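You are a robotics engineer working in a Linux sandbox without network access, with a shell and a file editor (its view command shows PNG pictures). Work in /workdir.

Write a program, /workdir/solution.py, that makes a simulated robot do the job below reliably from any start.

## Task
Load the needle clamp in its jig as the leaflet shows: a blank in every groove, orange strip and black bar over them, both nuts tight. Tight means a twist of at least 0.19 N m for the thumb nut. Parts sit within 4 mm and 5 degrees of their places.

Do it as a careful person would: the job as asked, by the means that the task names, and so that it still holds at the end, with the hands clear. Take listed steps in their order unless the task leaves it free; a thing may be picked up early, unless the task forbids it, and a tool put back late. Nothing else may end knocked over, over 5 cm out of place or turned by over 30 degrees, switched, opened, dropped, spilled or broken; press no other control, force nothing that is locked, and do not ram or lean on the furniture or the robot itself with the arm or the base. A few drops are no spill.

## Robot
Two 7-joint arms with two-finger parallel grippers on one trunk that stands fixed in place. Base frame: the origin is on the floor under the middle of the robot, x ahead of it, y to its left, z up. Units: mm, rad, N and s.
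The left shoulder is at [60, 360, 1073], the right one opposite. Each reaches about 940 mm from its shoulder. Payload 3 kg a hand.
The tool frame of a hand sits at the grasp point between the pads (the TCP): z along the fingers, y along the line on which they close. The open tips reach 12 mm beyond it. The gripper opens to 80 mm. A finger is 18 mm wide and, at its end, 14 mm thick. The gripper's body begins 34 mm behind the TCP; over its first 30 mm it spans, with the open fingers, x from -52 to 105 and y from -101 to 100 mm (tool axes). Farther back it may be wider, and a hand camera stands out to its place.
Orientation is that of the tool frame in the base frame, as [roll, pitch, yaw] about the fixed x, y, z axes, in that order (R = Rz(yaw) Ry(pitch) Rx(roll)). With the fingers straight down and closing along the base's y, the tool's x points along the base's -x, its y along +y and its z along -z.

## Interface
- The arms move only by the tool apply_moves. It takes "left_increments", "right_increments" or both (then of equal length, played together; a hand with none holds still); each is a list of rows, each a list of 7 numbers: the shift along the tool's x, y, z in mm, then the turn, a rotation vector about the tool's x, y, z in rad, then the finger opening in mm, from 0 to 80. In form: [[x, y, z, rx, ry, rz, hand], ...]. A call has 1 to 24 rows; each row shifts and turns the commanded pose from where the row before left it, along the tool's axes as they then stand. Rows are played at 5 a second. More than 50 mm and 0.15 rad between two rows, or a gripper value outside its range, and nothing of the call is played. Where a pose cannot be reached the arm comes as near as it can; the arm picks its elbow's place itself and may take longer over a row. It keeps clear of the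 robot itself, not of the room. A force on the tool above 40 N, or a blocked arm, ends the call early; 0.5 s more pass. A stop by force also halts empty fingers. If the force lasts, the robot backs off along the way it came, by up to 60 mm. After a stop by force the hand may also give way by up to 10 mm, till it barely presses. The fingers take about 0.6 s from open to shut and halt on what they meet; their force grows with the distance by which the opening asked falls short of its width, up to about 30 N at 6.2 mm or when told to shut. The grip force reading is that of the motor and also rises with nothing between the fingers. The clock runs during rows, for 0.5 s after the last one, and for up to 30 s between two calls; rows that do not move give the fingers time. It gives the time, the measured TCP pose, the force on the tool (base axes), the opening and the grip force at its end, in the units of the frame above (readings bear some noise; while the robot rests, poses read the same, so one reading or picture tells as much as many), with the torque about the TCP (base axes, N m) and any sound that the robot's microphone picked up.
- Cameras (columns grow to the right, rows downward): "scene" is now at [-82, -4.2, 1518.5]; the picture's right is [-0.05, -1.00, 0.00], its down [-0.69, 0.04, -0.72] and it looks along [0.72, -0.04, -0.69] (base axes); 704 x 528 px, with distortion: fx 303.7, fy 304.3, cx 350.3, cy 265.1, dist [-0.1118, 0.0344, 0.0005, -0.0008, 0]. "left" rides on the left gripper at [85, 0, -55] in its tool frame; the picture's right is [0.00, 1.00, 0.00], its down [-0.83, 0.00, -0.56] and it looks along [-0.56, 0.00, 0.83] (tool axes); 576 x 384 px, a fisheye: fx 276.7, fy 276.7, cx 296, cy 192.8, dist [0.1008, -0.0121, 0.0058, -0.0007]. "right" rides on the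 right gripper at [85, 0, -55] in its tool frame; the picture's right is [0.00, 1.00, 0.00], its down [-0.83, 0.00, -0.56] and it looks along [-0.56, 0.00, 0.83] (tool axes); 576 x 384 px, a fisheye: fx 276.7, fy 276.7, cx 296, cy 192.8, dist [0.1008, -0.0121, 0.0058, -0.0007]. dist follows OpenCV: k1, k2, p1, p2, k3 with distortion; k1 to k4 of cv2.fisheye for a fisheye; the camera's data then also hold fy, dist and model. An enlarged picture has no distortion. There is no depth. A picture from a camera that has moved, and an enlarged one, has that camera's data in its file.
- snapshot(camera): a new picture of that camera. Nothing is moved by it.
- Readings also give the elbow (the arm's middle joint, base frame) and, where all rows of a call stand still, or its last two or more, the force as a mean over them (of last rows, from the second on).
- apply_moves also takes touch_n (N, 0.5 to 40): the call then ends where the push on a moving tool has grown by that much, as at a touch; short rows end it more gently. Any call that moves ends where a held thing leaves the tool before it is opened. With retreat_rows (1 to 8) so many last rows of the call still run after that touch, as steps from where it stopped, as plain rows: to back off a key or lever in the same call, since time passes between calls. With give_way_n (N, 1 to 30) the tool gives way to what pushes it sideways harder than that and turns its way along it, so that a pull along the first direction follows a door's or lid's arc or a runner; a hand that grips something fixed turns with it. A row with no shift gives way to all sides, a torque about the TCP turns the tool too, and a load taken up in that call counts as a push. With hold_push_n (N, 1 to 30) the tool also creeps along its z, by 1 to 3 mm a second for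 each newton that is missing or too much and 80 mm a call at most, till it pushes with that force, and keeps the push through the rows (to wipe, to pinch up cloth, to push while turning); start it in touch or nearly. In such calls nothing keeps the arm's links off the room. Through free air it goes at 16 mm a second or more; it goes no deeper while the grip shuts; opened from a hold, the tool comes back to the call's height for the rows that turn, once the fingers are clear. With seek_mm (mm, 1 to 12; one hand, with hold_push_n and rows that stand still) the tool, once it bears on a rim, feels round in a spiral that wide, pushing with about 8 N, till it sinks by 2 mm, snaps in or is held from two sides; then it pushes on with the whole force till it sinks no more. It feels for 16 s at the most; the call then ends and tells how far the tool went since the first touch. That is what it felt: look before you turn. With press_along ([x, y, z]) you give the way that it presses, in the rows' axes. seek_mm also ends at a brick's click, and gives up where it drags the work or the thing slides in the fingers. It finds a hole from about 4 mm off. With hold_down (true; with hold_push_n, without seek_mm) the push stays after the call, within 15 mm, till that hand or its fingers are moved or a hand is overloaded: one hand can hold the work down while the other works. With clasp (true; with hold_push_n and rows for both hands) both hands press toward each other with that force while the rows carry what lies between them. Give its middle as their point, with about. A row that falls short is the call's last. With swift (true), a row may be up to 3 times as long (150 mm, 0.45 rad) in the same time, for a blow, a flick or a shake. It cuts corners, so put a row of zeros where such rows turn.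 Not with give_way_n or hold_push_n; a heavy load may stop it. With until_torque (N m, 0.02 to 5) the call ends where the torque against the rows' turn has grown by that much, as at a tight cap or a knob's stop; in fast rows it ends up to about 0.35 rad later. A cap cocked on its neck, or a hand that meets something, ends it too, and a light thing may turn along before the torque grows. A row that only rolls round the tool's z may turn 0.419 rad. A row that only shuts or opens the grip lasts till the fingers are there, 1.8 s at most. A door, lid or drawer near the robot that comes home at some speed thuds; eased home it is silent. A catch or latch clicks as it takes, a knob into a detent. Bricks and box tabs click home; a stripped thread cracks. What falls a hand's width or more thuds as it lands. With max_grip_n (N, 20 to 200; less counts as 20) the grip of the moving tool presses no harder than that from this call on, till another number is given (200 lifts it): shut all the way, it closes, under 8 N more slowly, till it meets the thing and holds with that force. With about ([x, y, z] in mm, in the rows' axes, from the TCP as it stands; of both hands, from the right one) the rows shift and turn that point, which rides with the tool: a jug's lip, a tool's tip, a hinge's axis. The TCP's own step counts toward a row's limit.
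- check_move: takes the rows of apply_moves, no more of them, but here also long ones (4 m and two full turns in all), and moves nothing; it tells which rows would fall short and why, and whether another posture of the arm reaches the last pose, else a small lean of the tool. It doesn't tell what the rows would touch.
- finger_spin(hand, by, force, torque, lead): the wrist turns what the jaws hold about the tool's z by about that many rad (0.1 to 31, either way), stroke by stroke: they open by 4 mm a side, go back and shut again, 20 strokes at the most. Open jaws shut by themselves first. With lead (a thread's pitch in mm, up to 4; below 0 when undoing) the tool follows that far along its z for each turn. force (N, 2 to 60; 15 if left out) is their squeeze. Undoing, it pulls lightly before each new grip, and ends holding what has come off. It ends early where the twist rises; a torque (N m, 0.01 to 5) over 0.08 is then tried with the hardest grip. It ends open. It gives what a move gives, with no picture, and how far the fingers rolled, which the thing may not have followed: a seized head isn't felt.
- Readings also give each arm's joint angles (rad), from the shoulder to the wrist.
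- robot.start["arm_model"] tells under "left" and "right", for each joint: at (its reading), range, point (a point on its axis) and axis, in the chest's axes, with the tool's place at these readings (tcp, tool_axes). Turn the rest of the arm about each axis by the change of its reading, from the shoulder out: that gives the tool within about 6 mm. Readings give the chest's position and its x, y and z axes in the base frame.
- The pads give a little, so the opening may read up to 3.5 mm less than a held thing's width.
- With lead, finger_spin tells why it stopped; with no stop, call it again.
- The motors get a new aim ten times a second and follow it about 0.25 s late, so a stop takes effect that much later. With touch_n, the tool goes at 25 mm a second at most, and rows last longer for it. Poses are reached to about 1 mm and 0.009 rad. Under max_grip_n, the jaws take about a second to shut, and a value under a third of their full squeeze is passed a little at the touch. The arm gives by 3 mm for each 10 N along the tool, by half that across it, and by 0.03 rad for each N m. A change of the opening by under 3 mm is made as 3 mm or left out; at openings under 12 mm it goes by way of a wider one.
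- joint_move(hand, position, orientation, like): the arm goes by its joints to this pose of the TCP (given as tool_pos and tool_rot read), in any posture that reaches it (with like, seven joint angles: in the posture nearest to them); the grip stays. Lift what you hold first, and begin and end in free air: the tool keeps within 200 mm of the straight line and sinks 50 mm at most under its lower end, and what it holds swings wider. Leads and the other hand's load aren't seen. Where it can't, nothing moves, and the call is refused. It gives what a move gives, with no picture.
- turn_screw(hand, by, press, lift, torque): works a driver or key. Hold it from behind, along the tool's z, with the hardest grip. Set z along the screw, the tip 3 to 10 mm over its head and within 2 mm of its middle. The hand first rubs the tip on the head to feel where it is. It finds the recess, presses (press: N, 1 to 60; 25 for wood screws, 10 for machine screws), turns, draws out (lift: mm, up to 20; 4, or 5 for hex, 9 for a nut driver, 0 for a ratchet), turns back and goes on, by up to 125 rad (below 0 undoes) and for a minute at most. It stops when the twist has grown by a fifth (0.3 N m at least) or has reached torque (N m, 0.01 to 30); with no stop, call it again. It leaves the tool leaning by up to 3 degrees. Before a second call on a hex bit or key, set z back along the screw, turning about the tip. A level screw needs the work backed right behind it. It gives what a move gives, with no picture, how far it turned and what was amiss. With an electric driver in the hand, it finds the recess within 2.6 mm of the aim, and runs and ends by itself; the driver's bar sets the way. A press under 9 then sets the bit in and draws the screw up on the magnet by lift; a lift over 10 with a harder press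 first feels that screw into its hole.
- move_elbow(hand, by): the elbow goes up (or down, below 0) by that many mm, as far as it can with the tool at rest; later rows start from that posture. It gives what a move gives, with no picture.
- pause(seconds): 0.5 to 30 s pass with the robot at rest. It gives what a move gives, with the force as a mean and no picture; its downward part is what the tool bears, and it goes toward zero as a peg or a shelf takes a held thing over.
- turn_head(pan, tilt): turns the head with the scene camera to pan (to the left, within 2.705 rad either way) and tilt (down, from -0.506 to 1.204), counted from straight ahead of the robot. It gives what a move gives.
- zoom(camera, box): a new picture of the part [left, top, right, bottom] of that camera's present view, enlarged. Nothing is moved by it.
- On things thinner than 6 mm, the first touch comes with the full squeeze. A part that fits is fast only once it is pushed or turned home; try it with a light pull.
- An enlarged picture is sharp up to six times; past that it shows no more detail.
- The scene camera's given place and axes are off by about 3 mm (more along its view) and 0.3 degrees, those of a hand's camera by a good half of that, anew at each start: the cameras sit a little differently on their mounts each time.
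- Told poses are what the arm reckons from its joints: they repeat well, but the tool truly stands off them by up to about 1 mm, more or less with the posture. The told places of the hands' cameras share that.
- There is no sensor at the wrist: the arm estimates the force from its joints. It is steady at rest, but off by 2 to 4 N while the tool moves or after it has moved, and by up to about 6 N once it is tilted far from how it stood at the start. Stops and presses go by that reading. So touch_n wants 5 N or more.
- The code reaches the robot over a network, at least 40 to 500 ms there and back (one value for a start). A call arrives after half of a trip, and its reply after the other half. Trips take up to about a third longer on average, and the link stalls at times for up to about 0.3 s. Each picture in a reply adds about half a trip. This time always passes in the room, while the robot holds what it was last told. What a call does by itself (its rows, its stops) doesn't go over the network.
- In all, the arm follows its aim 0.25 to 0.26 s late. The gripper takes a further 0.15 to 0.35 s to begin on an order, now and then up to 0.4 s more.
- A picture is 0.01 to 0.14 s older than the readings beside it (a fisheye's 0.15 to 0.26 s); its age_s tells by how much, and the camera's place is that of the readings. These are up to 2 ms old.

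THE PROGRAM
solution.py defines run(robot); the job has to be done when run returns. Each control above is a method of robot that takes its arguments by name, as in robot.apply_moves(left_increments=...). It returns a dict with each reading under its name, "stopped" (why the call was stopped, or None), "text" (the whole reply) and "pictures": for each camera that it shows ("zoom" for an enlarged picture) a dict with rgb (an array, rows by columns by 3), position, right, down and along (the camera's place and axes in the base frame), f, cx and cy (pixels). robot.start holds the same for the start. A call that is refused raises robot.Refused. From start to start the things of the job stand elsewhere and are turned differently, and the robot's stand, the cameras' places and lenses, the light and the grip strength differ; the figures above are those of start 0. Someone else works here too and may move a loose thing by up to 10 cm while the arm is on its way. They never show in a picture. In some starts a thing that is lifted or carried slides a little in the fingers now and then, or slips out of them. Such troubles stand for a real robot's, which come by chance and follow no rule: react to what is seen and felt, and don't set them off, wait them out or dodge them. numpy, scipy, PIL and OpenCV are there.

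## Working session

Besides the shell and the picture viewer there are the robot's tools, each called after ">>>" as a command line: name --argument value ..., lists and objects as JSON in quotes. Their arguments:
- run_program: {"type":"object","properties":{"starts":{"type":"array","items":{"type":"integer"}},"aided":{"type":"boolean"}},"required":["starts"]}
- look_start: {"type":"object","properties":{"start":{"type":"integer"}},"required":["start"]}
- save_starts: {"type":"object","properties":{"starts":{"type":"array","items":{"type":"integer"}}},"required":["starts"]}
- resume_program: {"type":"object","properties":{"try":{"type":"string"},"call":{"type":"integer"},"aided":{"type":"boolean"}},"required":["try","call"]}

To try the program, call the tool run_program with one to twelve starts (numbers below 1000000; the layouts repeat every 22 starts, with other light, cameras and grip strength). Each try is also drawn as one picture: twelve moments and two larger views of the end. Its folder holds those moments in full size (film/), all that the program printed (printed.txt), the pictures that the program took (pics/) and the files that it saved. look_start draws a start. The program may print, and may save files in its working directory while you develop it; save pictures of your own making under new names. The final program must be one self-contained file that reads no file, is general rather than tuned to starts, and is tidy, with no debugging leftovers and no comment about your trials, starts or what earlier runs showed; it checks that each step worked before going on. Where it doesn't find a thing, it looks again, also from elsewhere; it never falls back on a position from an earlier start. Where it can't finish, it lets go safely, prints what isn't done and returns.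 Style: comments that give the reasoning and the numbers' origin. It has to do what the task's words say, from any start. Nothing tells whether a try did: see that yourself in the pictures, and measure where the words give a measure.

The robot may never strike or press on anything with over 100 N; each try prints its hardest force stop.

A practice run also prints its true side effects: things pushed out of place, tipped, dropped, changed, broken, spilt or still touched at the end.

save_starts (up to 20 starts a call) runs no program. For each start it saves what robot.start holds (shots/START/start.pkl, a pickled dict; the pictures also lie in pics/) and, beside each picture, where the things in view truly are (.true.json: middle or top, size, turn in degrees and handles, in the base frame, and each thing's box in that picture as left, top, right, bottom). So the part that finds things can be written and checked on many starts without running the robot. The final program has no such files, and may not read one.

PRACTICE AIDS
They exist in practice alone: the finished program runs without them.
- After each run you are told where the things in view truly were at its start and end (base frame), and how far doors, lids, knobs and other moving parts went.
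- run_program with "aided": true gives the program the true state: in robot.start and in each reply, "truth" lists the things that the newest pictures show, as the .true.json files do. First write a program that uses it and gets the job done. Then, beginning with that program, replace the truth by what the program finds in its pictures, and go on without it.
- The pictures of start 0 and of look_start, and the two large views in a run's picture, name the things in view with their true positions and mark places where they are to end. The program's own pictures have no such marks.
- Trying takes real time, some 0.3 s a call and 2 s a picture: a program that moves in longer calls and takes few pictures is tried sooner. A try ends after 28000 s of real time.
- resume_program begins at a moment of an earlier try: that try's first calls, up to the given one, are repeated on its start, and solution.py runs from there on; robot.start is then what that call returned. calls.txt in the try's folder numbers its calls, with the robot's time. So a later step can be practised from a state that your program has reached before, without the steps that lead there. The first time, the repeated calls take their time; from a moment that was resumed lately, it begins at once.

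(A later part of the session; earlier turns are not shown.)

```bash
cd /workdir && cat src/60_bench.py
```

```text
# ---------------------------------------------------------------------------
# What is where, and how a hand gets there.
# ---------------------------------------------------------------------------

SHAPES = {"jig": JIG, "jaw": JAW, "strip": STRIP, "bar": BAR, "nut": NUT, "blank": BLANK,
          "pallet": PALLET, "rest": REST}
FOUND = 0.55  # the share of its edges that a part has to show
TRIES = 5


def shape_of(name):
    return SHAPES[name.split()[0]]


def bounds(shape, T):
    return apply(T, np.vstack(shape.corners))


def refine(views, shape, T, slack, rise=1.0):
    """Fit a part that lies level, within `slack` mm of T and about `rise` mm of its height."""
    swing = 1e-6 if shape is NUT else slack / norm(shape.points[:, :2], axis=1).max()
    moves = grid_moves(x=(slack, slack / 8), y=(slack, slack / 8), z=(rise, max(rise / 2, 1)), rz=(swing, swing / 6))
    T = search(views, shape, T, moves, slack / 10)
    # It may seem tilted by as much as the camera is, some 0.2 degrees.
    return fit(views, shape, T, [slack, slack, rise, 0.004, 0.004, swing], max(1.2, slack / 6))


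def level(T):
    return flat(T[:3, 3], heading(T))


@functools.lru_cache(None)
def hand_cloud(opening):
    """Points all over the hand, with 3 mm to spare around all but the fingers."""
    points = []
    for i, corners in enumerate(hand_corners(opening)):
        spare, step = (0, 2) if i < 6 else (3, 4)
        corners = corners + spare * np.sign(corners - corners.mean(0))
        for a, b, c in corners[ConvexHull(corners).simplices]:
            n = int(max(norm(b - a), norm(c - a), norm(c - b)) / step) + 1
            u, v = (w[np.add(*np.mgrid[:n + 1, :n + 1]) <= n] / n for w in np.mgrid[:n + 1, :n + 1])
            cloud = a + np.outer(u, b - a) + np.outer(v, c - a)
            points.append(cloud[np.unique(np.round(cloud / step), axis=0, return_index=True)[1]])
    return np.vstack(points)


def grasp(place, yaw, nod=0.0, cant=0.0):
    """A hand's pose from above, in degrees: `nod` turns it about the line on which the fingers
    close and lifts the camera's side, `cant` tips that line."""
    return flat(place, yaw * DEG) @ DOWN @ turn(X, -cant * DEG) @ turn(Y, nod * DEG)


def tips_at(T, height, opening):
    """The pose, raised or lowered till the fingertips' lowest corner is at this height."""
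    return raised(T, height - apply(T, np.vstack(hand_corners(opening)[:6]))[:, 2].min())


class Relief:
    """The height of what stands on the table, mm by mm, widened by 2 mm."""

    def __init__(self, table, things):
        self.heights = np.full(np.ptp(AREA, axis=0).astype(int), table, np.float32)
        solids = [apply(T, c) for name, T in things.items() for c in shape_of(name).corners]
        for solid in sorted(solids, key=lambda s: s[:, 2].max()):
            outline = cv2.convexHull(np.rint(solid[:, :2] - AREA[0])[:, ::-1].astype(np.int32))
            cv2.fillConvexPoly(self.heights, outline, float(solid[:, 2].max()))
        self.heights = cv2.dilate(self.heights, cv2.getStructuringElement(cv2.MORPH_ELLIPSE, (5, 5)))

    def gap(self, points):
        """How far these points can sink before one of them touches."""
        cells = np.clip(np.rint(points[:, :2] - AREA[0]).astype(int), 0, np.array(self.heights.shape) - 1)
        return (points[:, 2] - self.heights[cells[:, 0], cells[:, 1]]).min()


class Bench:
    """Knows the things on the table, finds them anew, and moves the hands among them."""

    def __init__(self, robot):
        self.robot = robot
        self.left, self.right = Arm(robot, "left"), Arm(robot, "right")
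        self.table = 750.0  # a usual height, until it is measured
        self.jig = None
        self.seated = {}  # poses in the jig's frame
        self.loose = {}  # poses in the base frame

    def things(self, *but):
        known = {"jig": self.jig, **self.loose, **{name: self.jig @ T for name, T in self.seated.items()}}
        return {name: T for name, T in known.items() if name not in but and T is not None}

    def among(self, view, things):
        """The view, with these things as screens."""
        view = copy.copy(view)
        view.screens = view.screens + [(T, shape_of(name).solids) for name, T in things.items()]
        return view

    def travel(self, arm, goal, load=np.zeros((0, 3))):
        """Go up, across and down to a pose, with a load given by its corners in the tool's frame."""
        start = arm.aim
        ways = [start, goal]
        if abs(arm.posture(start)[0] - arm.posture(goal)[0]) > 0.7:
            # A big turn is made where the camera can't swing into the leaflet behind the parts.
            middle = (start[:3, 3] + goal[:3, 3]) / 2
            middle[0] = min(middle[0], start[0, 3], goal[0, 3], 700)
            ways = [start, placed(start, middle), placed(goal, middle), goal]
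            if max(start[0, 3], goal[0, 3]) <= 700:
                ways = [start, goal]
        # The tallest thing is a stud in the jig; 10 mm are kept over that.
        points = np.vstack(hand_corners(arm.opening) + [load])
        hang = max(T[2, 3] - apply(T, points)[:, 2].min()
                   for a, b in zip(ways, ways[1:]) for T in [a] + arm.path(a, b, 45))
        height = self.table + PLATE + STUD_TOP + 10 + hang
        ways = [raised(T, max(0, height - T[2, 3])) for T in ways] + [goal]
        return arm.move(*[b for a, b in zip([start] + ways, ways) if not np.allclose(a, b)])

    def park(self, arm, y=330.0):
        """Stand back on the hand's own side, from where its camera has the whole table in view."""
        # The lean takes the fingers out of the line of sight to the table's far side.
        self.travel(arm, pointing((500, arm.sign * y, self.table + 300), 0, (0.27, 0)))

    def find_jig(self):
        """Find the jig, and with it the table's height, where the two cameras' sight lines meet."""
        views = [arm.look() for arm in (self.left, self.right)]
        for _ in range(2):
            seen = [spot([view], JIG, self.table + PLATE, self.table, 1) for view in views]
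            if not all(seen):
                return False
            (a, b), (p, q) = [view.eye for view in views], [found[0][1][:3, 3] for found in seen]
            s, t = np.linalg.lstsq(np.stack([p - a, b - q], 1), b - a, rcond=None)[0]
            self.jig = placed(seen[1][0][1], (a + s * (p - a) + b + t * (q - b)) / 2)
            self.table = self.jig[2, 3] - PLATE
        views = [arm.look(bounds(JIG, self.jig)) for arm in (self.left, self.right)]
        fits = []
        for T in (self.jig, self.jig @ shift(x=-75) @ turn(Z, np.pi)):
            T = search(views, JIG, T, grid_moves(x=(14, 2), y=(14, 2), z=(14, 2), rz=(0.06, 0.02)), 1.5)
            fits.append(fit(views, JIG, T, [5, 5, 5, 0.004, 0.004, 0.03], 2.5))
        T, share = max(fits, key=lambda found: found[1])
        self.jig, self.table = level(T), T[2, 3] - PLATE
        return share > FOUND

    def find_in(self, arm, view, name):
        """Look for a loose thing all over a view, and take a closer look at each likely spot."""
        shape, others = shape_of(name), self.things(name)
        twins = [T[:3, 3] for other, T in others.items()
                 if LOOKS.get(shape_of(other), [None])[0] == LOOKS[shape][0]]
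        for z in self.table + np.array([CARRIER, 0] if shape in (STRIP, BAR) else [0]):
            for _, T in spot([view], shape, z, self.table, 3):
                if any(norm(T[:2, 3] - twin[:2]) < max(15, LOOKS[shape][2][2]) for twin in twins):
                    continue
                close = [self.among(arm.look(bounds(shape, T)), others)]
                ways = [T, T @ shift(x=49) @ turn(Z, np.pi)] if shape is JAW else [T]
                T, share = max((refine(close, shape, way, 10, rise=0) for way in ways), key=lambda found: found[1])
                if share > FOUND:
                    self.loose[name] = level(T)
                    return True
        return False

    def find(self, name, arm):
        """Find a loose thing: from where the hand is, then from further back with either hand."""
        self.loose.pop(name, None)
        other = self.left if arm is self.right else self.right
        for eye, y in ((arm, None), (arm, 330), (other, 330), (arm, 130), (arm, 480), (other, 130)):
            if y:
                self.park(eye, y)
            found = self.find_in(eye, eye.look(), name)
            if eye is other and y != 330:
                self.park(other)
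            if found:
                return
        raise Stuck(f"the {name} is nowhere to be seen")

    def overlook(self, arm):
        """A picture of the whole jig from straight above."""
        self.travel(arm, level(self.jig) @ grasp((-125, 0, 105), 180, 34))
        return arm.look()

    def survey(self):
        for arm in (self.left, self.right):
            arm.calibrate()
        for y in (250, 150, 380):
            for arm in (self.left, self.right):
                self.park(arm, y)
            if self.find_jig():
                break
        else:
            raise Stuck("the jig is nowhere to be seen")
        # From afar the height comes out a few mm wrong; the jig's size in a close view gives it better.
        self.park(self.left)
        T, share = refine([self.overlook(self.right)], JIG, self.jig, 8, rise=5.0)
        if share > FOUND:
            self.jig, self.table = level(T), T[2, 3] - PLATE
        self.park(self.right)
        # What is missed here is looked for again when its turn comes.
        for arm, names in ((self.left, ["pallet"]), (self.right, ["jaw", "strip", "bar", "rest", "nut 0", "nut 1"])):
            view = arm.look()
            for name in names:
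                self.find_in(arm, view, name)

    def clear_grasp(self, arm, grasps, opening, ends):
        """The first of the grasps that is in reach and clear at each end (the part's pose, a relief)."""
        for G in grasps:
            if all(arm.reaches(T @ G) and arm.reaches(raised(T @ G, 40)) for T, _ in ends) and \
                    all(relief.gap(apply(T @ G, hand_cloud(opening))) > 0.4 for T, relief in ends):
                return G
        return None

    def lift_all(self, by):
        self.table, self.jig = self.table + by, raised(self.jig, by)
        self.loose = {name: raised(T, by) for name, T in self.loose.items()}

    def look_again(self, arm, name):
        """Fit a loose thing to a new picture, or find where it has gone. True if it was still in place."""
        shape, was = shape_of(name), self.loose[name]
        view = self.among(arm.look(bounds(shape, was)), self.things(name))
        T, share = refine([view], shape, was, 8, rise=0 if shape is NUT else 2.0)
        if share > FOUND and abs(T[2, 3] - was[2, 3]) < 4:
            # Each posture of the arm has its own mm of error; the other things share it.
            self.lift_all(T[2, 3] - was[2, 3])
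            self.loose[name] = level(T)
            return True
        self.find(name, arm)
        return False

    def register(self, view):
        """Fit the jig, with the clamp as far as it is built, to this view. False if it doesn't show."""
        whole = JIG
        for name in ("jaw", "strip", "bar"):
            if name in self.seated:
                whole = whole.joined(shape_of(name), self.seated[name])
        T, share = refine([view], whole, level(self.jig), 4, rise=3.0)
        if share > FOUND:
            self.lift_all(T[2, 3] - self.jig[2, 3])
            self.jig = T
        return share > FOUND
```

```bash
cd /workdir && cat src/70_job.py
```

```text
# ---------------------------------------------------------------------------
# The job.
# ---------------------------------------------------------------------------

def flat_grasps(name):
    """Ways to hold the jaw, the strip or the bar across its width, the best first.

    The middle keeps the weight from twisting it. The nod lifts the camera for a better
    view and, like the cant, brings the wrist nearer to the shoulder.
    """
    width = np.ptp(np.vstack(SHAPES[name].corners)[:, 0])
    depths = {"jaw": [2.0], "strip": [-1.0, 1.0], "bar": [0.5, 1.2]}[name]
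    ways = itertools.product(span(45, 15), (10, 20, 27), (0, 2, 4, 7, 10), depths)
    ways = sorted(ways, key=lambda w: abs(w[0]) / 6 + abs(w[1] - 22) / 6 + w[2] + w[3])
    return [tips_at(grasp((0, along, 0), -90, nod, cant), depth, width) for along, nod, cant, depth in ways]


class Job(Bench):
    def seat(self, name):
        """Where the jaw, the strip or the bar belongs, in the jig's frame."""
        if name == "jaw":
            return np.eye(4)
        return self.seated["jaw"] @ shift(x=STUDS[0, 0], z=STRIP_SEAT + (name == "bar") * STRIP_THICK)

    def take_flat(self, arm, name):
        """Pick the part up. Gives its pose in the tool's frame, or None."""
        width = np.ptp(np.vstack(SHAPES[name].corners)[:, 0])
        opening = round(width + 11)

        def plan():
            T = self.loose[name]
            if name != "jaw":  # either way round will do
                T = self.loose[name] = flat(T[:3, 3], wrap(heading(T) - heading(self.jig), np.pi) + heading(self.jig))
            # The strip and the bar can be let go from higher up: the studs lead them.
            there = raised(self.jig @ self.seat(name), 0 if name == "jaw" else 8)
            ends = [(T, Relief(self.table, self.things())),
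                    (there, Relief(self.table, {**self.things(), name: there}))]
            G = self.clear_grasp(arm, flat_grasps(name), opening, ends)
            if G is None:
                raise Stuck(f"there is no room to take the {name}")
            return T @ G

        if name not in self.loose:
            self.find(name, arm)
        arm.opening = opening
        self.travel(arm, raised(plan(), 75))
        if not self.look_again(arm, name):
            return None
        goal = plan()
        if not (arm.move(raised(goal, 24)) and arm.feel(goal)):
            arm.rise(40)
            return None
        arm.grip(0)
        # The pads give, so the reading may lie up to 3.5 mm under the width.
        if not width - 5 < arm.width < width + 2:
            arm.grip(opening)
            arm.rise(40)
            return None
        held = inv(arm.pose) @ self.loose.pop(name)
        held[1, 3] = 0  # the fingers have centred it
        return held

    def in_hand(self, view, name, held):
        """Where the held part is in this view, or None. It can slide and turn between the pads."""
        shape = SHAPES[name]
        T, share = fit([view], shape, view.hand @ held, [1, 3, 2, 0.04, 0.03, 0.01], 2.0)
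        if share < 0.7:
            moves = grid_moves(y=(16, 1), z=(8, 1), rx=(0.2, 0.0125))
            other = fit([view], shape, search([view], shape, view.hand @ held, moves, 0.7),
                        [1, 3, 2, 0.04, 0.03, 0.01], 2.0)
            T, share = max((T, share), other, key=lambda found: found[1])
        return T if share > FOUND - 0.1 else None

    def set_flat(self, arm, name, held):
        """Carry the part over its seat, line it up by eye, lower it and let go."""
        corners = np.vstack(SHAPES[name].corners)
        # It hovers 7 mm over what it has to find: the pocket's blocks or the studs.
        hover = (8 if name == "jaw" else STUD_TOP) + 7 - self.seat(name)[2, 3]
        arm.rise(12, step=4)
        self.travel(arm, raised(self.jig @ self.seat(name) @ inv(held), hover), apply(held, corners))
        for _ in range(2 * TRIES):
            view = arm.look()
            T = self.in_hand(view, name, held)
            if T is None or not self.register(self.among(view, {name: T})):
                break
            if norm((inv(view.hand @ held) @ T)[:3, 3]) > 2.5 or norm(rotvec(inv(view.hand @ held) @ T)) > 0.04: note(name, "slid", view.n, _show(inv(view.hand @ held) @ T))
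            held = inv(view.hand) @ T
            # A tilt about its length is the hand's cant, which is needed to reach.
            seat = self.jig @ self.seat(name)
            seat = seat @ turn(Y, rotvec(inv(seat) @ T)[1])
            goal = seat @ inv(T) @ arm.pose
            off = apply(raised(seat, hover), corners) - apply(T, corners)
            print("   off", np.abs(off).max(0), _show(held))
            arm.correct(raised(goal, hover))
            if np.abs(off[:, :2]).max() > 1.0 or np.abs(off[:, 2]).max() > 3:
                continue
            # The far finger has to stay over the jaw's teeth, which are 20 mm high.
            if name != "jaw":
                goal = max(goal, tips_at(goal, self.jig[2, 3] + 21, arm.width), key=lambda G: G[2, 3])
            arm.feel(raised(arm.aim, goal[2, 3] - arm.pose[2, 3] - (2 if name == "jaw" else 0)), 9)
            # The lead-ins reach 5 mm down; from there the part finds its own way.
            if arm.pose[2, 3] < goal[2, 3] + 3:
                break
            arm.rise(goal[2, 3] + hover - arm.pose[2, 3])
        arm.grip(round(np.ptp(corners[:, 0]) + 11))
        arm.rise(70)

    def is_seated(self, arm, name):
        """Look whether the part lies in its place, and note how."""
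        view, shape = arm.look(), SHAPES[name]
        if not self.register(self.among(view, {name: self.jig @ self.seat(name)})):
            return False
        T, share = fit([self.among(view, self.things("jig", "jaw"))], shape, self.jig @ self.seat(name),
                       [1, 1, 2, 0.02, 0.02, 0.01], 2.0)
        corners = np.vstack(shape.corners)
        off = apply(inv(self.jig) @ T, corners) - apply(self.seat(name), corners)
        print("   seated off", off.min(0), off.max(0))
        if share < FOUND or (np.abs(off) > (2.5, 2.5, 5)).any():
            return False
        T = inv(self.jig) @ T
        self.seated[name] = flat((*T[:2, 3], self.seat(name)[2, 3]), heading(T))
        return True

    def install(self, name):
        arm = self.right
        for _ in range(TRIES):
            held = self.take_flat(arm, name)
            if held is not None:
                self.set_flat(arm, name, held)
                if self.is_seated(arm, name):
                    return
        raise Stuck(f"the {name} is not in its place")

    # -- The blanks ---------------------------------------------------------

    def groove(self, k):
        return self.jig @ self.seated["jaw"] @ pose(BLANK_SEAT + Y * GROOVES[k])

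    def slot(self, k):
        return self.loose["pallet"] @ shift(y=GROOVES[k], z=CARRIER + BLANK_RADIUS)

    def release_pose(self, k, held, relief):
        """Where the hand lets a blank go over groove k: as low as its neighbours allow. None if nowhere."""
        ways = []
        for cant in CANTS:
            goal = self.groove(k) @ turn(X, -cant * DEG) @ inv(held)
            drop = max(0.8, 0.5 - relief.gap(apply(goal, hand_cloud(RELEASE))))
            if drop < 12 and self.left.reaches(goal) and self.left.reaches(raised(goal, 40)):
                ways.append((drop + abs(cant) / 20, raised(goal, drop)))
        return min(ways, key=lambda way: way[0])[1] if ways else None

    def load_blank(self, k):
        arm = self.left
        if "pallet" not in self.loose:
            self.find("pallet", arm)
        j = self.stock[-1]

        def plan():
            relief = Relief(self.table, {**self.things(), **{f"blank s{i}": self.slot(i) for i in self.stock if i != j}})
            for G, cant in blank_grasps():
                if self.clear_grasp(arm, [turn(X, -cant * DEG) @ G], BLANK_OPENING, [(self.slot(j), relief)]) is not None \
                        and self.release_pose(k, inv(G), relief) is not None:
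                    print("   grasp", _show(G), cant)
                    return G, cant
            raise Stuck("no grasp")

        G, cant = plan()
        arm.opening = BLANK_OPENING
        self.travel(arm, raised(self.slot(j) @ turn(X, -cant * DEG) @ G, 35))
        view = arm.look()
        T, share = refine([view], PALLET, self.loose["pallet"], 6, rise=3)
        if share < FOUND:
            self.find("pallet", arm)
            return self.load_blank(k)
        self.lift_all(T[2, 3] - self.loose["pallet"][2, 3])
        self.loose["pallet"] = level(T)
        print("   stock", np.array([ridge(view, T @ shift(y=y, z=CARRIER + BLANK_RADIUS), -30, 30) for y in GROOVES]))
        T, share = refine_blank(view, T @ shift(y=GROOVES[j], z=CARRIER + BLANK_RADIUS))
        G, cant = plan()
        goal = level(T) @ turn(X, -cant * DEG) @ G
        if not (arm.move(raised(goal, 14)) and arm.feel(goal)):
            print("   PICK STOPPED")
        print("   at pick", (inv(goal) @ arm.pose)[:3, 3])
        arm.grip(0)
        self.stock.pop()
        held = inv(G)
        relief = Relief(self.table, {**self.things(), **{f"blank s{i}": self.slot(i) for i in self.stock}})
        goal = self.release_pose(k, held, relief)
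        if not self.travel(arm, raised(goal, 25), apply(held, BLANK.corners[0])):
            arm.look()
            self.park(arm, 130)
            arm.look()
            raise Stuck("carry failed")
        view = arm.look()
        self.register(self.among(view, {"blank": view.hand @ held}))
        T, share = refine_blank(view, view.hand @ held, 10)
        if abs((inv(view.hand @ held) @ T)[0, 3]) > 2.5 or share < 0.6: note("blank slid", k, view.n, (inv(view.hand @ held) @ T)[:3, 3], share)
        print("   in hand", (inv(view.hand @ held) @ T)[:3, 3], "drop", (goal @ held)[2, 3] - self.groove(k)[2, 3])
        held = held @ shift(x=(inv(view.hand @ held) @ T)[0, 3])
        relief = Relief(self.table, {**self.things(), **{f"blank s{i}": self.slot(i) for i in self.stock}})
        goal = self.release_pose(k, held, relief)
        arm.correct(raised(goal, 12))
        arm.feel(goal @ inv(arm.pose) @ arm.aim)
        print("   at place", (arm.pose @ held)[:3, 3] - (goal @ held)[:3, 3])
        arm.grip(RELEASE)
        arm.rise(40)
        self.seated[f"blank {k}"] = inv(self.jig) @ self.groove(k)
        view = arm.look()
        self.register(view)
        print("   grooves", np.array([ridge(view, self.groove(i), -42, 5) for i in range(10)]))
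        T, share = refine_blank(view, self.groove(k))
        print("   seated", (inv(self.groove(k)) @ T)[:3, 3])

    # -- The nuts -----------------------------------------------------------

    def stud(self, side):
        """The pose of a stud's top."""
        return self.jig @ self.seated["jaw"] @ shift(*STUDS[side], STUD_TOP)

    def take_nut(self, arm, name, grasps):
        """Pick a nut up with the first of the grasps that will do. Gives its pose in the tool's frame, or None."""
        def plan():
            T = self.loose[name] = flat(self.loose[name][:3, 3])
            G = self.clear_grasp(arm, grasps, NUT_OPENING, [(T, Relief(self.table, self.things()))])
            return None if G is None else T @ G

        goal = plan()
        if goal is None:
            return None
        arm.opening = NUT_OPENING
        self.travel(arm, raised(goal, 45))
        goal = plan() if self.look_again(arm, name) else None
        if goal is None:
            return None
        # The fingertips feel for the table first, which sets the grip's height to a few tenths of a mm.
        floor = tips_at(goal, self.loose[name][2, 3], NUT_OPENING)
        if arm.move(raised(goal, 18)):
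            arm.feel(raised(floor, -5))
        print("   table by touch", arm.pose[2, 3] - floor[2, 3])
        if abs(arm.pose[2, 3] - floor[2, 3]) < 3.5:
            arm.rise(goal[2, 3] - floor[2, 3])
            arm.grip(0)
            if 2 * NUT_RADIUS - 5 < arm.width < 2 * NUT_RADIUS + 2:
                held = inv(arm.pose) @ self.loose.pop(name)
                held[1, 3] = 0  # the fingers have centred it
                return held
            arm.grip(NUT_OPENING)
        arm.rise(40)
        return None

    def fetch_nut(self, name):
        """Bring a nut from the far side of the table to where a hand can take it from straight above."""
        arm = self.right
        held = self.take_nut(arm, name, far_nut_grasps())
        if held is None:
            return False
        relief = Relief(self.table, self.things())
        room = drum(0, 0, 1, [0]) * np.array([0, 10, 20, 30, 40, 50])[:, None, None]
        spots = [flat((*apply(self.jig, (x, y, 0))[:2], self.table))
                 for x in (-180, -215) for y in (0, 65, -65, 130, 195)]
        T = max(spots, key=lambda T: relief.gap(apply(T, room.reshape(-1, 3))))
        goal = T @ inv(held)
        self.travel(arm, raised(goal, 8), apply(held, NUT.corners[0]))
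        arm.feel(raised(goal, -2))
        arm.grip(NUT_OPENING)
        arm.rise(45)
        self.loose[name] = T
        return self.look_again(arm, name)

    def spinner(self, side):
        """The arm that can stand most nearly upright over a nut on this stud, and its pose there."""
        place = self.stud(side)[:3, 3] + 4 * Z
        for lean in np.arange(0, 8, 0.5) * DEG:
            for arm in (self.right, self.left):
                T = pointing(place, 0, lean * unit((place - arm.shoulder)[:2]))
                if arm.reaches(T):
                    return arm, T
        raise Stuck("a stud is out of reach")

    def start_nut(self, arm, side, held, upright):
        """Line the held nut up with the stud by eye, and set it over the stud's tip."""
        hover = placed(upright, self.stud(side)[:3, 3] + 17 * Z - upright[:3, :3] @ held[:3, 3])
        self.travel(arm, hover, apply(held, NUT.corners[0]))
        for _ in range(TRIES):
            view = arm.look()
            T, share = refine([view], NUT, view.hand @ held, 3, rise=1.0)
            if share < FOUND or not self.register(self.among(view, {"nut": T})):
                return False
            off = self.stud(side)[:3, 3] - T[:3, 3]
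            print("   off", off, _show(inv(view.hand) @ T))
            # Friction makes the arm overshoot small steps, so it gets a little less than the whole.
            arm.move(shift(*0.8 * off[:2]) @ arm.aim)
            if norm(off[:2]) < 1.0:
                break
        arm.feel(raised(arm.aim, off[2] - 9))
        print("   sunk", self.stud(side)[2, 3] - (arm.pose @ inv(view.hand) @ T)[2, 3])
        return True

    def screw_on(self, name, side):
        arm, upright = self.spinner(side)
        self.park(self.left if arm is self.right else self.right)
        held = self.take_nut(arm, name, [tips_at(grasp((0, 0, 0), 0), 3.5, NUT_OPENING)])
        if held is None or not self.start_nut(arm, side, held, upright):
            raise Stuck("nut")
        for _ in range(6):
            arm.reply = self.robot.finger_spin(hand=arm.side, by=31, lead=1.0, torque=0.3)
            arm.aim, arm.opening = arm.pose, round(arm.width)
            if arm.reply["stopped"]:
                break
        self.seated[name] = self.seated["jaw"] @ shift(*STUDS[side], STRIP_SEAT + STRIP_THICK + BAR_THICK)
        arm.rise(40)


NUT_OPENING = 38
BLANK_OPENING = 10
RELEASE = 7
CANTS = (27, 24, 21, 18, 12, 6, 0)


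def ridge(view, T, low, high):
    """By how much a blank at T outshines what lies on both sides of it, along this stretch of it."""
    axis = apply(T, np.outer(np.arange(low, high), X))
    across = unit(np.cross(T[:3, 0], axis - view.eye))
    points = axis[:, None] + span(4.5, 0.5)[:, None] * across[:, None]
    seen = view.shows(points.reshape(-1, 3)).reshape(len(axis), -1).all(1)
    if seen.sum() < 10:
        return np.nan
    light = np.median(view.sample(view.project(points[seen])).mean(2), axis=0)
    return light[6:-6].max() / (max(light[:3].mean(), light[-3:].mean()) + 5) - 1


def refine_blank(view, T, slack=5):
    T = search([view], BLANK, T, grid_moves(x=(slack, 0.5), y=(1, 0.5)), 0.3)
    return fit([view], BLANK, T, [2, 0.7, 0.3, 0, 0.003, 0.01], 0.8)


def blank_grasps():
    ways = itertools.product((-4, 0, 3, -8), (14, 17, 20), (27, 25, 23), (4.5, 3.5))
    ways = sorted(ways, key=lambda w: abs(w[0] + 4) / 4 + w[1] / 2 - w[2] / 2 - 3 * w[3])
    return [(tips_at(grasp((along, 0, 0), 0, -nod), -depth, 0), cant) for along, nod, cant, depth in ways]


def far_nut_grasps():
    """Ways to take a nut that lies far off: with the fingertips, the hand leaning, its camera on top."""
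    ways = itertools.product(span(60, 10), range(15, 50, 5), (0, 3))
    ways = sorted(ways, key=lambda w: abs(w[0]) / 4 + abs(w[1] - 28) + 6 * w[2])
    return [tips_at(grasp((0, 0, 0), 180 + yaw, nod) @ shift(x=-out, z=-6.5 - out / 2), 1.0, NUT_OPENING)
            for yaw, nod, out in ways]


def run(robot):
    job = Job(robot)
    job.stock = list(range(10))
    job.survey()
    job.install("jaw")
    job.park(job.right)
    for k in range(10):
        job.load_blank(k)
    job.park(job.left)
    job.install("strip")
    job.install("bar")
    for name in ("nut 0", "nut 1"):
        if name not in job.loose:
            job.find(name, job.right)
        job.fetch_nut(name)
    for side in (0, 1):
        job.screw_on(f"nut {side}", side)
    job.park(job.left)
    job.park(job.right)
```

```bash
cd /workdir && cat dev/tail.py dev/build.py dev/dv.py dev/log.sh dev/m_tq.py dev/m_scan.py dev/ik.py; ls runs shots pics; nproc; free -g
```

```text
import pickle as _pk, base64 as _b64, time as _time, sys as _sys
np.set_printoptions(precision=2,suppress=True,linewidth=200)
_LOG=open('log.txt','w'); _print=print
def print(*a,**k): _print(*a,file=_LOG,flush=True,**k)
def note(*a): print('!!',*a); _print(*a)
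_STATE=None; _N=[0]; _FITS=[]; _PICS=[]; _T0=_time.time()
def _show(T): return '%s %s'%(T[:3,3],rotvec(T)/DEG)
def _name(shape):
    for k,v in globals().items():
        if v is shape and k.isupper(): return k
    return 'shape'
class _Spy:
    def __init__(s,r): s._r=r; s.start=r.start; s.Refused=r.Refused
    def __getattr__(s,n):
        f=getattr(s._r,n)
        def g(**k):
            r=f(**k); _N[0]+=1
            for p in r.get('pictures',{}).values(): p['n']=_N[0]; _PICS.append(_N[0])
            if n not in('zoom','snapshot','check_move'):
                h=k.get('hand') or ('left' if 'left_increments' in k else 'right')
                o={a:b for a,b in k.items() if not a.endswith('increments') and a!='hand'}
                print('#%d t%.0f %s %s rows%d %s -> %s w%.1f g%.0f F%s %s'%(_N[0],r['t'],n[:6],h[0],len(k.get(h+'_increments',[])),o or '',np.array(r[h+'_tool_pos']),r[h+'_grip_width'],r[h+'_gripper_force'],np.array(r[h+'_contact_force']),(r['stopped'] or '')[:230]),'q',np.round(r[h+'_joint angles'],1))
                extra=[l for l in r['text'].split('\n') if not l.startswith(('t:','left_','right_','chest','head'))]
                if n!='apply_moves' or 'reach' in r['text'] or 'sound' in r['text'] or 'hold_push_n' in k or 'until_torque' in k: print('    TEXT',' | '.join(extra)[:700],'torque',r[h+'_ft_torque'])
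                if r['stopped'] and 'changed by as much' not in r['stopped'] and 'twist at' not in r['stopped']: note('#%d'%_N[0],h,r['stopped'][:150])
                if 'reach' in r['text']: note('#%d'%_N[0],'reach')
                if 'sound' in r['text']: note('#%d'%_N[0],[l for l in r['text'].split('\n') if 'sound' in l])
            if 'truth' in r: _TRUTH[0]=r['truth']
            return r
        return g
_TRUTH=[None]
def _truth():
    t=_TRUTH[0]
    if t: print('   TRUTH','; '.join('%s %s y%s t%s'%(x['name'][-6:],x['centre'],x['yaw'],x['tilt']) for x in (t['things'] if isinstance(t,dict) else t)))
_vinit=View.__init__
def _vi(s,picture,fix=np.eye(4)):
    _vinit(s,picture,fix); s.n=picture.get('n',0); s.fix=fix
View.__init__=_vi
_fit=fit
def fit(views,shape,T,spread,reach=1.5):
    T1,q=_fit(views,shape,T,spread,reach)
    if not _QUIET[0]:
        print('   fit',_name(shape),[v.n for v in views],_show(T1),'q%.2f'%q,'moved',(inv(T)@T1)[:3,3])
    _FITS.append(([(v.n,v.fix) for v in views],_name(shape),T1,q))
    return T1,q
_QUIET=[False]
def _save(job,tag):
    st={k:v for k,v in job.__dict__.items() if k not in('robot','left','right','arms')}
    for a in (job.left,job.right):
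        d={k:v for k,v in a.__dict__.items() if k not in('robot','reply')}
        d['lens']=dict(d['lens'],rgb=np.zeros((384,576,3),np.uint8)[:1,:1]); st['_'+a.side]=d
    st['_n']=_N[0]
    _pk.dump(st,open('state_%03d_%s.pkl'%(_N[0],tag),'wb')); print('== checkpoint',tag,'call',_N[0],'real %.0f s'%(_time.time()-_T0))
def _load(robot):
    st=_pk.loads(_b64.b64decode(_STATE)); job=Job.__new__(Job); _N[0]=st.pop('_n')
    for side in('left','right'):
        a=Arm.__new__(Arm); a.__dict__.update(st.pop('_'+side)); a.robot=robot; a.reply=robot.start
        a.lens['rgb']=np.zeros((384,576,3),np.uint8); setattr(job,side,a)
    job.__dict__.update(st); job.robot=robot
    if 'left_tool_pos' not in robot.start:
        job.left.reply=job.right.reply=robot.pause(seconds=0.5)
    return job
def _wrap(name):
    f=getattr(Job,name)
    def g(self,*a,**k):
        tag=name+''.join('_'+str(x).replace(' ','') for x in a if isinstance(x,(str,int,np.integer)))
        _save(self,tag); return f(self,*a,**k)
    setattr(Job,name,g)
for _n in ('install','load_blank','fetch_nut','screw_on','inspect'):
    if hasattr(Job,_n): _wrap(_n)
_run=globals().get('run')
def _main(robot): _run(robot)
def run(robot):
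    try: _main(_Spy(robot))
    finally:
        _pk.dump(_FITS,open('fits.pkl','wb')); _pk.dump(_PICS,open('pics.pkl','wb')); print('real %.0f s, cpu %.0f s'%(_time.time()-_T0,_time.process_time()))
"""build.py [dev [main-file] [state.pkl]]: make solution.py from src/, with or without the logging tail."""
import sys,glob,base64
src=''.join(open(f).read() for f in sorted(glob.glob('/workdir/src/*.py'))).rstrip()+'\n'
if len(sys.argv)>1:
    src+='\n\n'+open('/workdir/dev/tail.py').read()
    for a in sys.argv[2:]:
        if a.endswith('.pkl'): src+='\n_STATE=%r\n'%base64.b64encode(open(a,'rb').read())
        else: src+='\n'+open(a).read()
open('/workdir/solution.py','w').write(src)
compile(src,'solution.py','exec'); print(len(src.splitlines()),'lines')
import glob,json,pickle,sys,os
import numpy as np, cv2
_src=''.join(open(f).read() for f in sorted(glob.glob('/workdir/src/*.py')))
exec(compile(_src,'solution','exec'),globals())
np.set_printoptions(precision=2,suppress=True,linewidth=160)
def callpic(run,n):
    d=glob.glob(f'/workdir/runs/{run}*')[0]; ns=pickle.load(open(d+'/pics.pkl','rb'))
    fs=sorted(glob.glob(d+'/pics/*_*.png'),key=lambda f:int(os.path.basename(f).split('_')[0]))[-len(ns):]
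    return loadpic(run,os.path.basename(fs[ns.index(n)])[:-4])
def loadpic(run,n):
    f=glob.glob(f'/workdir/runs/{run}*/pics/{n:03d}_*.json')[0] if isinstance(n,int) else glob.glob(f'/workdir/runs/{run}*/pics/{n}.json')[0]
    d={k:(np.array(v) if isinstance(v,list) else v) for k,v in json.load(open(f)).items()}
    d['rgb']=cv2.imread(f[:-4]+'png')[...,::-1].copy(); return d
def overlay(view,*pairs,k=1):
    im=np.clip(view.rgb,0,255).astype('u1')[...,::-1].copy()
    if k!=1: im=cv2.resize(im,None,fx=k,fy=k,interpolation=cv2.INTER_CUBIC)
    for (shape,T),col in zip(pairs,[(0,255,0),(255,0,255),(0,255,255),(255,255,0)]*9):
        P,_=shape.edges(apply(inv(T),view.eye)); P=apply(T,P); P=P[view.shows(P)]
        for u in view.project(P): cv2.circle(im,tuple(np.rint(((u+.5)*k-.5)*16).astype(int)),14,col,-1,cv2.LINE_AA,4)
    return im
def mont(ims,cols,out='/workdir/pics/m.png',scale=1):
    h=max(i.shape[0] for i in ims); w=max(i.shape[1] for i in ims)
    g=np.zeros(((len(ims)+cols-1)//cols*h,cols*w,3),np.uint8)
    for k,i in enumerate(ims): g[k//cols*h:k//cols*h+i.shape[0],k%cols*w:k%cols*w+i.shape[1]]=i
    if scale!=1: g=cv2.resize(g,None,fx=scale,fy=scale,interpolation=cv2.INTER_AREA)
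    cv2.imwrite(out,g)
def toolT(d,h):
    return pose(d[h+'_tool_pos'],Rotation.from_euler('xyz',d[h+'_tool_rot']).as_rotvec())
def show(T): return '%s %s'%(T[:3,3],rotvec(T)/DEG)
def fitsheet(run,ns,cols=3,out='/workdir/pics/m.png',k=1,plain=False,scale=1,last=3):
    """overlay the fits made on pictures ns of a run"""
    d=glob.glob(f'/workdir/runs/{run}*')[0]; F=pickle.load(open(d+'/fits.pkl','rb')); ims=[]
    for n in ns:
        pic=callpic(run,n); mine=[(dict(vs)[n],nm,T,q) for vs,nm,T,q in F if n in dict(vs)]
        v=View(pic,mine[0][0] if mine else np.eye(4))
        mine=[m for m in mine if m[1] in globals()][-last:]
        im=overlay(v,*([] if plain else [(globals()[nm],T) for _,nm,T,q in mine]),k=k)
        cv2.putText(im,f'{n} '+' '.join(f'{nm}:{q:.2f}' for _,nm,T,q in mine),(3,14),0,0.45,(0,255,255),1); ims.append(im)
    mont(ims,cols,out,scale)
#!/bin/bash
# log.sh RUN [from-pattern] [lines]
f=$(ls -d /workdir/runs/$1*|head -1)/log.txt
sed 's/: the force on the tool changed.* q / q /; s/ -> /  /; s/apply_ //' $f | awk -v p="${2:-.}" 'f||$0~p{f=1;print}' | cut -c1-${4:-420} | head -${3:-80}
def _main(robot):
    def yaw():
        r=robot.snapshot(camera='left'); t=r['truth']; t=t['things'] if isinstance(t,dict) else t
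        note('  nut',[{k:v for k,v in x.items() if k not in('name','size','box')} for x in t if 'nut' in x['name'] and x['centre'][1]>0])
    yaw()
    r=robot.pause(seconds=0.5); z=r['left_tool_pos'][2]
    robot.apply_moves(left_increments=[[0,0,z-797.5,0,0,0,39],[0,0,0,0,0,0,39]])
    for tq in (0.3,0.3,0.4,0.5,0.7,1.0):
        r=robot.finger_spin(hand='left',by=3,lead=1.0,torque=tq)
        note(tq,r['t'],r['left_tool_pos'],[l for l in r['text'].split('\n') if not l.startswith(('t:','left_','right_','chest','head'))]); yaw()
_find=Bench.find
def _f(self,name,arm):
    note('find',name,'at call',_N[0]); _find(self,name,arm); note('  found',_show(self.loose[name]))
Bench.find=_f
def _main(robot):
    job = Job(robot)
    job.stock = list(range(10))
    try:
        job.survey()
        job.install("jaw")
        job.park(job.right)
        for k in range(10):
            job.load_blank(k)
        job.park(job.left)
        job.install("strip")
        job.install("bar")
        for name in ("nut 0", "nut 1"):
            if name not in job.loose:
                job.find(name, job.right)
            if not job.fetch_nut(name): note(name,'not fetched')
    except Stuck as e:
        note('STUCK',e); _truth()
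exec(open('/workdir/dev/dv.py').read())
from scipy.optimize import least_squares
S0=pickle.load(open('/workdir/shots/0/start.pkl','rb'))
def fk(side,q,S=S0,elbow=False):
    m=S['arm_model'][side]; T=shift(*S['chest position'])
    for i,(a,p,at,v) in enumerate(zip(m['axis'],m['point'],m['at'],q)):
        if i==3: E=apply(T,p)
        T=T@shift(*p)@turn(unit(np.array(a)),v-at)@shift(*-np.array(p))
    T=T@pose(m['tcp'],Rotation.from_matrix(np.array(m['tool_axes']).T).as_rotvec())
    return (T,E) if elbow else T
def ik(side,T,q0,j3=None,S=S0):
    lo,hi=np.array(S['arm_model'][side]['range']).T
    def r(q):
        d=inv(T)@fk(side,q,S)
        return np.r_[d[:3,3],300*rotvec(d),(0.3*(q-q0) if j3 is None else [30*(q[2]-j3)])]
    s=least_squares(r,np.clip(q0,lo+1e-3,hi-1e-3),bounds=(lo,hi))
    return s.x,norm(s.fun[:6])
pics:
m.png
m2.png
m3.png
ov.png

runs:
002_start0
003_start6
004_start6
005_start6
006_start6
007_start0
008_start0
009_start0
010_start0
011_start0
012_start0
013_start0
014_start0
015_start0
016_start1
016_start2
016_start3
016_start4
016_start5
016_start6
017_start10
017_start11
017_start22
017_start23
017_start24
017_start25
017_start26
017_start7
017_start8
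017_start9
018_start1

shots:
0
1
10
11
2
3
4
5
6
7
8
9
2
               total        used        free      shared  buff/cache   available
Mem:               3           0           3           0           0           3
Swap:              0           0           0
```

View /workdir/start0/pics/000_scene.png

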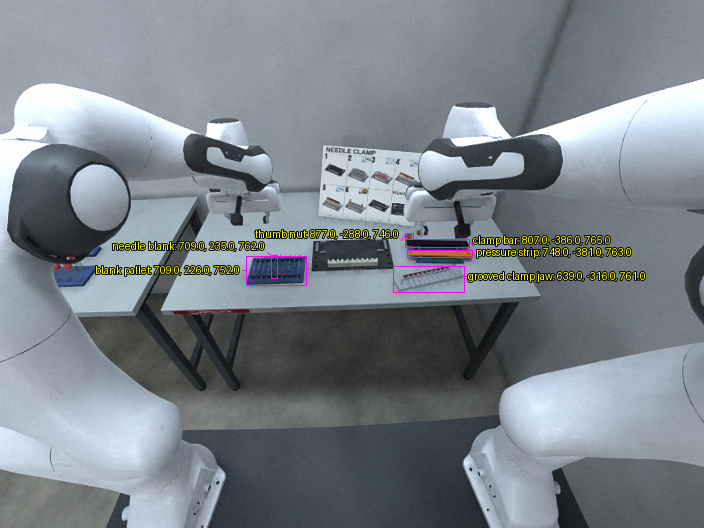

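```bash
cd /workdir && ls runs/002_start0/pics | head -50; ls runs/016_start1 | head -40; cat runs/018_start1/printed.txt | cut -c1-400
```

```text
000_left.json
000_left.png
000_right.json
000_right.png
000_scene.json
000_scene.png
001_zoom.json
001_zoom.png
002_zoom.json
002_zoom.png
003_zoom.json
003_zoom.png
004_zoom.json
004_zoom.png
calls.txt
film
film.png
fits.pkl
pics
pics.pkl
printed.txt
solution.py
state_021_install_jaw.pkl
state_036_load_blank_0.pkl
state_048_load_blank_1.pkl
state_060_load_blank_2.pkl
state_072_load_blank_3.pkl
state_084_load_blank_4.pkl
state_096_load_blank_5.pkl
state_108_load_blank_6.pkl
state_120_load_blank_7.pkl
state_132_load_blank_8.pkl
state_144_load_blank_9.pkl
state_157_install_strip.pkl
state_173_install_bar.pkl
state_188_fetch_nut_nut0.pkl
state_201_fetch_nut_nut1.pkl
state_212_screw_on_nut0_0.pkl
state_228_screw_on_nut1_1.pkl
  nut [{'centre': [807.0, 60.0, 787.0], 'yaw': -103.0, 'tilt': 0, 'foot_top_z': [781.0, 794.0]}]
0.3 927.2 [806.9, 60.0, 797.8] ['fingers rolled: 3.002', 'strokes: 3']
  nut [{'centre': [807.0, 60.0, 787.0], 'yaw': -103.0, 'tilt': 0, 'foot_top_z': [781.0, 794.0]}]
0.3 955.2 [807.3, 60.4, 798.6] ['fingers rolled: 3.002', 'strokes: 4']
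  nut [{'centre': [807.0, 60.0, 787.0], 'yaw': -104.0, 'tilt': 0, 'foot_top_z': [781.0, 794.0]}]
0.4 981.7 [807.1, 60.6, 799.1] ['fingers rolled: 3.002', 'strokes: 3']
  nut [{'centre': [807.0, 60.0, 787.0], 'yaw': -104.0, 'tilt': 0, 'foot_top_z': [781.0, 794.0]}]
0.5 1017.5 [807.0, 60.2, 800.8] ['fingers rolled: 3.002', 'strokes: 4']
  nut [{'centre': [807.0, 60.0, 787.0], 'yaw': -105.0, 'tilt': 0, 'foot_top_z': [781.0, 794.0]}]
0.7 1036.5 [807.1, 60.6, 800.7] ['fingers rolled: 3.002', 'strokes: 3']
  nut [{'centre': [807.0, 60.0, 787.0], 'yaw': -106.0, 'tilt': 0, 'foot_top_z': [781.0, 794.0]}]
1.0 1053.8 [807.9, 59.9, 800.8] ['fingers rolled: 3.002', 'strokes: 2']
  nut [{'centre': [807.0, 60.0, 787.0], 'yaw': -106.0, 'tilt': 0, 'foot_top_z': [781.0, 794.0]}]
```

```bash
cd /workdir && sed -n '/checkpoint screw_on/,$p' runs/016_start1/printed.txt | cut -c1-520 | head -90
```

```text
== checkpoint screw_on_nut0_0 call 212 real 461 s
#213 t384 apply_ l rows2  -> [ 501.   331.  1040.2] w7.5 g0 F[-0.1 -0.6 -2.6]  q [ 0.7 -0.5 -0.6  2.6 -0.5  0.7  0.4]
#214 t390 apply_ r rows24  -> [636.8 -61.6 823.5] w37.7 g0 F[-0.6 -0.5  1.2]  q [ 0.5  0.6 -0.   1.9 -0.1  0.5 -0. ]
#215 t393 apply_ r rows8  -> [638.  -50.4 800.2] w37.7 g0 F[-0.9  1.1 -0.2]  q [ 0.6  0.7 -0.1  1.8  0.1  0.7  0.4]
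   fit NUT [216] [638.17 -50.11 740.56] [-0.01 -0.1  -0.  ] q0.88 moved [0.54 0.31 0.  ]
#217 t394 apply_ r rows2  -> [638.5 -49.6 773.9] w37.7 g0 F[-0.9  0.1  0.2]  q [ 0.6  0.8 -0.1  1.8  0.1  0.6  0.4]
#218 t397 apply_ r rows10 {'touch_n': 7.0} -> [638.8 -49.1 752.3] w37.7 g0 F[-1.7  1.2  0.7] stopped in row 9 (right hand): the force on the tool changed by as much as was asked; the commanded pose now lies on the row's line, as far along as the tool got q [ 0.6  0.8 -0.1  1.7  0.1  0.6  0.4]
   table by touch 0.6371352899865315
#219 t398 apply_ r rows2  -> [638.6 -49.1 755.7] w37.7 g0 F[-1.9  1.5  0.5]  q [ 0.6  0.8 -0.1  1.7  0.1  0.6  0.4]
#220 t400 apply_ r rows1  -> [638.6 -49.1 755.5] w25.2 g32 F[-1.8  1.8  0.4]  q [ 0.6  0.8 -0.1  1.7  0.1  0.6  0.4]
#221 t402 apply_ r rows9  -> [ 806.5 -160.7  823.8] w25.2 g32 F[-1.2  1.1 -0.8]  q [ 0.3  1.  -0.1  1.1  0.1  1.   0.2]
   fit NUT [222] [ 806.95 -161.16  808.31] [-0.55 -0.13 -0.08] q0.86 moved [ 0.88  0.21 -0.49]
   fit shape [222] [817.29 -51.21 749.62] [-0.05  0.31 -0.35] q0.84 moved [ 0.58 -0.12 -0.95]
   off [  0.54   0.51 -16.55] [-0.66 -0.17 16.32] [   0.04 -179.97   -0.36]
#223 t405 apply_ r rows2  -> [ 807.4 -160.6  823.8] w25.2 g32 F[-2.4  0.9 -1. ]  q [ 0.3  1.  -0.1  1.1  0.1  1.   0.2]
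#224 t408 apply_ r rows10 {'touch_n': 7.0} -> [ 807.7 -161.   802.6] w24.8 g32 F[-0.8  0.8  1.3] stopped in row 9 (right hand): the force on the tool changed by as much as was asked; the commanded pose now lies on the row's line, as far along as the tool got q [ 0.3  1.1 -0.1  1.1  0.1  1.   0.2]
   sunk 4.580451137840896
#225 t471 finger r rows0 {'by': 31, 'lead': 1.0, 'torque': 0.3} -> [ 806.8 -161.1  798.7] w39.1 g0 F[-0.8  0.9  1.2]  q [ 0.4  1.1 -0.3  1.   0.3  1.   1.9]
    TEXT fingers rolled: 17.453 | strokes: 7 torque [-0.29, -0.15, -0.2]
#226 t532 finger r rows0 {'by': 31, 'lead': 1.0, 'torque': 0.3} -> [ 806.8 -162.2  795.3] w39.8 g0 F[-2.2  1.3  1.9]  q [ 0.4  1.1 -0.2  1.   0.3  1.   1.7]
    TEXT fingers rolled: 15.533 | strokes: 6 torque [-0.15, -0.38, -0.06]
#227 t569 finger r rows0 {'by': 31, 'lead': 1.0, 'torque': 0.3} -> [ 808.2 -161.5  794.3] w38.8 g0 F[-1.1  1.1  1.1] the twist at the wrist rose to the torque asked for q [ 0.3  1.1 -0.   1.   0.   1.   0.6]
    TEXT fingers rolled: 5.009 | strokes: 4 | stopped: the twist at the wrist rose to the torque asked for torque [-0.29, -0.26, -0.07]
#228 t570 apply_ r rows2  -> [ 808.3 -161.7  834.5] w38.8 g0 F[-2.1  1.2 -0.4]  q [ 0.3  1.  -0.   1.1  0.   1.1  0.6]
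== checkpoint screw_on_nut1_1 call 228 real 784 s
#229 t574 apply_ r rows11  -> [ 500.8 -330.5 1038.6] w38.8 g0 F[-0.9  0.4  1.5]  q [ 0.2 -0.4 -0.1  2.7 -0.1  0.6  0.1]
#230 t577 apply_ l rows15  -> [ 636.9 -114.9  799.7] w38.4 g0 F[-1.3  1.2 -2.2]  q [ 0.8  1.  -0.2  1.3  0.2  0.9  0.6]
   fit NUT [231] [ 637.25 -115.43  739.62] [ 0.  -0.1 -0. ] q0.90 moved [0.24 0.03 0.  ]
#232 t579 apply_ l rows2  -> [ 637.4 -113.9  772.8] w38.4 g0 F[0.  0.6 0. ]  q [ 0.8  1.  -0.2  1.2  0.3  0.9  0.6]
#233 t582 apply_ l rows10 {'touch_n': 7.0} -> [ 637.7 -114.   752.2] w38.4 g0 F[-0.8  0.2 -1.3] stopped in row 10 (left hand): the force on the tool changed by as much as was asked; the commanded pose now lies on the row's line, as far along as the tool got q [ 0.8  1.1 -0.2  1.2  0.3  0.9  0.6]
   table by touch 0.3642509426712195
#234 t583 apply_ l rows2  -> [ 637.6 -114.4  755.3] w38.4 g0 F[-1.5 -0.1 -1.6]  q [ 0.8  1.1 -0.2  1.2  0.3  0.9  0.6]
#235 t585 apply_ l rows1  -> [ 637.6 -114.4  755.4] w24.8 g32 F[-1.8  0.  -1.6]  q [ 0.8  1.1 -0.2  1.2  0.3  0.9  0.6]
#236 t588 apply_ l rows10  -> [808.5  60.7 824.6] w24.8 g32 F[-2.  -0.6 -2. ]  q [ 0.5  1.2 -0.2  0.8  0.2  1.1  0.3]
   fit NUT [237] [810.43  59.22 807.75] [-0.79 -2.39 -0.35] q0.80 moved [ 0.19 -0.01 -0.  ]
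   fit shape [237] [816.67 -51.6  748.38] [ 0.17  0.31 -0.08] q0.77 moved [ 0.38  0.1  -1.24]
   off [ -2.61  -0.47 -16.99] [-1.42 -0.01 16.56] [ -0.5  179.83  -0.05]
#238 t590 apply_ l rows2  -> [806.5  59.7 824.2] w24.8 g32 F[-0.5 -0.3 -3. ]  q [ 0.5  1.2 -0.2  0.8  0.2  1.1  0.3]
   fit NUT [239] [808.13  58.31 807.49] [-0.78 -2.4  -0.36] q0.85 moved [ 0.21 -0.02 -0.03]
   fit shape [239] [816.45 -51.38 748.16] [ 0.21  0.36 -0.06] q0.76 moved [-0.22  0.21 -0.22]
   off [ -0.54   0.62 -16.87] [-1.44 -0.02 16.59] [ -0.5  179.81  -0.06]
#240 t592 apply_ l rows2  -> [806.6  60.6 824. ] w24.8 g32 F[-0.5 -0.9 -2.6]  q [ 0.5  1.2 -0.2  0.8  0.2  1.1  0.3]
#241 t595 apply_ l rows10 {'touch_n': 7.0} -> [806.7  60.  802.6] w24.5 g32 F[-0.4 -1.2  0.9] stopped in row 9 (left hand): the force on the tool changed by as much as was asked; the commanded pose now lies on the row's line, as far along as the tool got q [ 0.5  1.3 -0.2  0.8  0.2  1.1  0.3]
   sunk 4.760507667589081
#242 t660 finger l rows0 {'by': 31, 'lead': 1.0, 'torque': 0.3} -> [806.5  61.  800.5] w38.8 g0 F[-2.7 -0.3 -2.1]  q [ 0.2  1.3  0.4  0.7 -0.4  1.1 -3.3]
    TEXT fingers rolled: 19.548 | strokes: 7 torque [-0.14, -0.17, 0.11]
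#243 t722 finger l rows0 {'by': 31, 'lead': 1.0, 'torque': 0.3} -> [806.8  60.5 799.1] w38.8 g0 F[-2.3  0.7 -0.5]  q [ 0.2  1.3  0.4  0.7 -0.4  1.1 -3.3]
    TEXT fingers rolled: 15.708 | strokes: 6 torque [-0.2, -0.15, 0.11]
#244 t789 finger l rows0 {'by': 31, 'lead': 1.0, 'torque': 0.3} -> [807.9  60.5 802.2] w39.1 g0 F[ 0.6 -0.1 -1.3]  q [ 0.2  1.3  0.4  0.7 -0.4  1.2 -3.4]
    TEXT fingers rolled: 15.708 | strokes: 6 torque [-0.09, 0.13, 0.04]
#245 t849 finger l rows0 {'by': 31, 'lead': 1.0, 'torque': 0.3} -> [807.2  60.2 803.6] w39.1 g0 F[-0.8 -0.4 -1.3]  q [ 0.2  1.3  0.4  0.7 -0.4  1.1 -3.3]
    TEXT fingers rolled: 12.566 | strokes: 6 torque [-0.11, 0.0, 0.03]
#246 t906 finger l rows0 {'by': 31, 'lead': 1.0, 'torque': 0.3} -> [806.9  60.6 803.8] w39.4 g0 F[-0.6  0.4 -0.7] the twist at the wrist rose to the torque asked for q [ 0.3  1.3  0.1  0.7 -0.1  1.1 -0.6]
    TEXT fingers rolled: 7.156 | strokes: 5 | stopped: the twist at the wrist rose to the torque asked for torque [-0.17, 0.08, 0.12]
#247 t907 apply_ l rows2  -> [807.2  60.9 844.6] w39.4 g0 F[0.8 0.2 0. ]  q [ 0.3  1.2  0.1  0.8 -0.1  1.2 -0.6]
#248 t913 apply_ l rows24  -> [ 500.1  332.2 1037.7] w39.4 g0 F[-2.   0.9 -0.9]  q [ 0.1 -0.4 -0.   2.7 -0.   0.6  0.1]
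#249 t914 apply_ l rows1  -> [ 500.3  331.8 1037.6] w39.4 g0 F[-1.8  0.9 -0.7]  q [ 0.1 -0.4 -0.   2.7 -0.   0.6  0.1]
#250 t915 apply_ r rows2  -> [ 501.1 -330.4 1037. ] w38.8 g0 F[-0.7 -0.5  0.9]  q [ 0.2 -0.4 -0.1  2.7 -0.1  0.6  0.1]
real 1233 s, cpu 40 s
```

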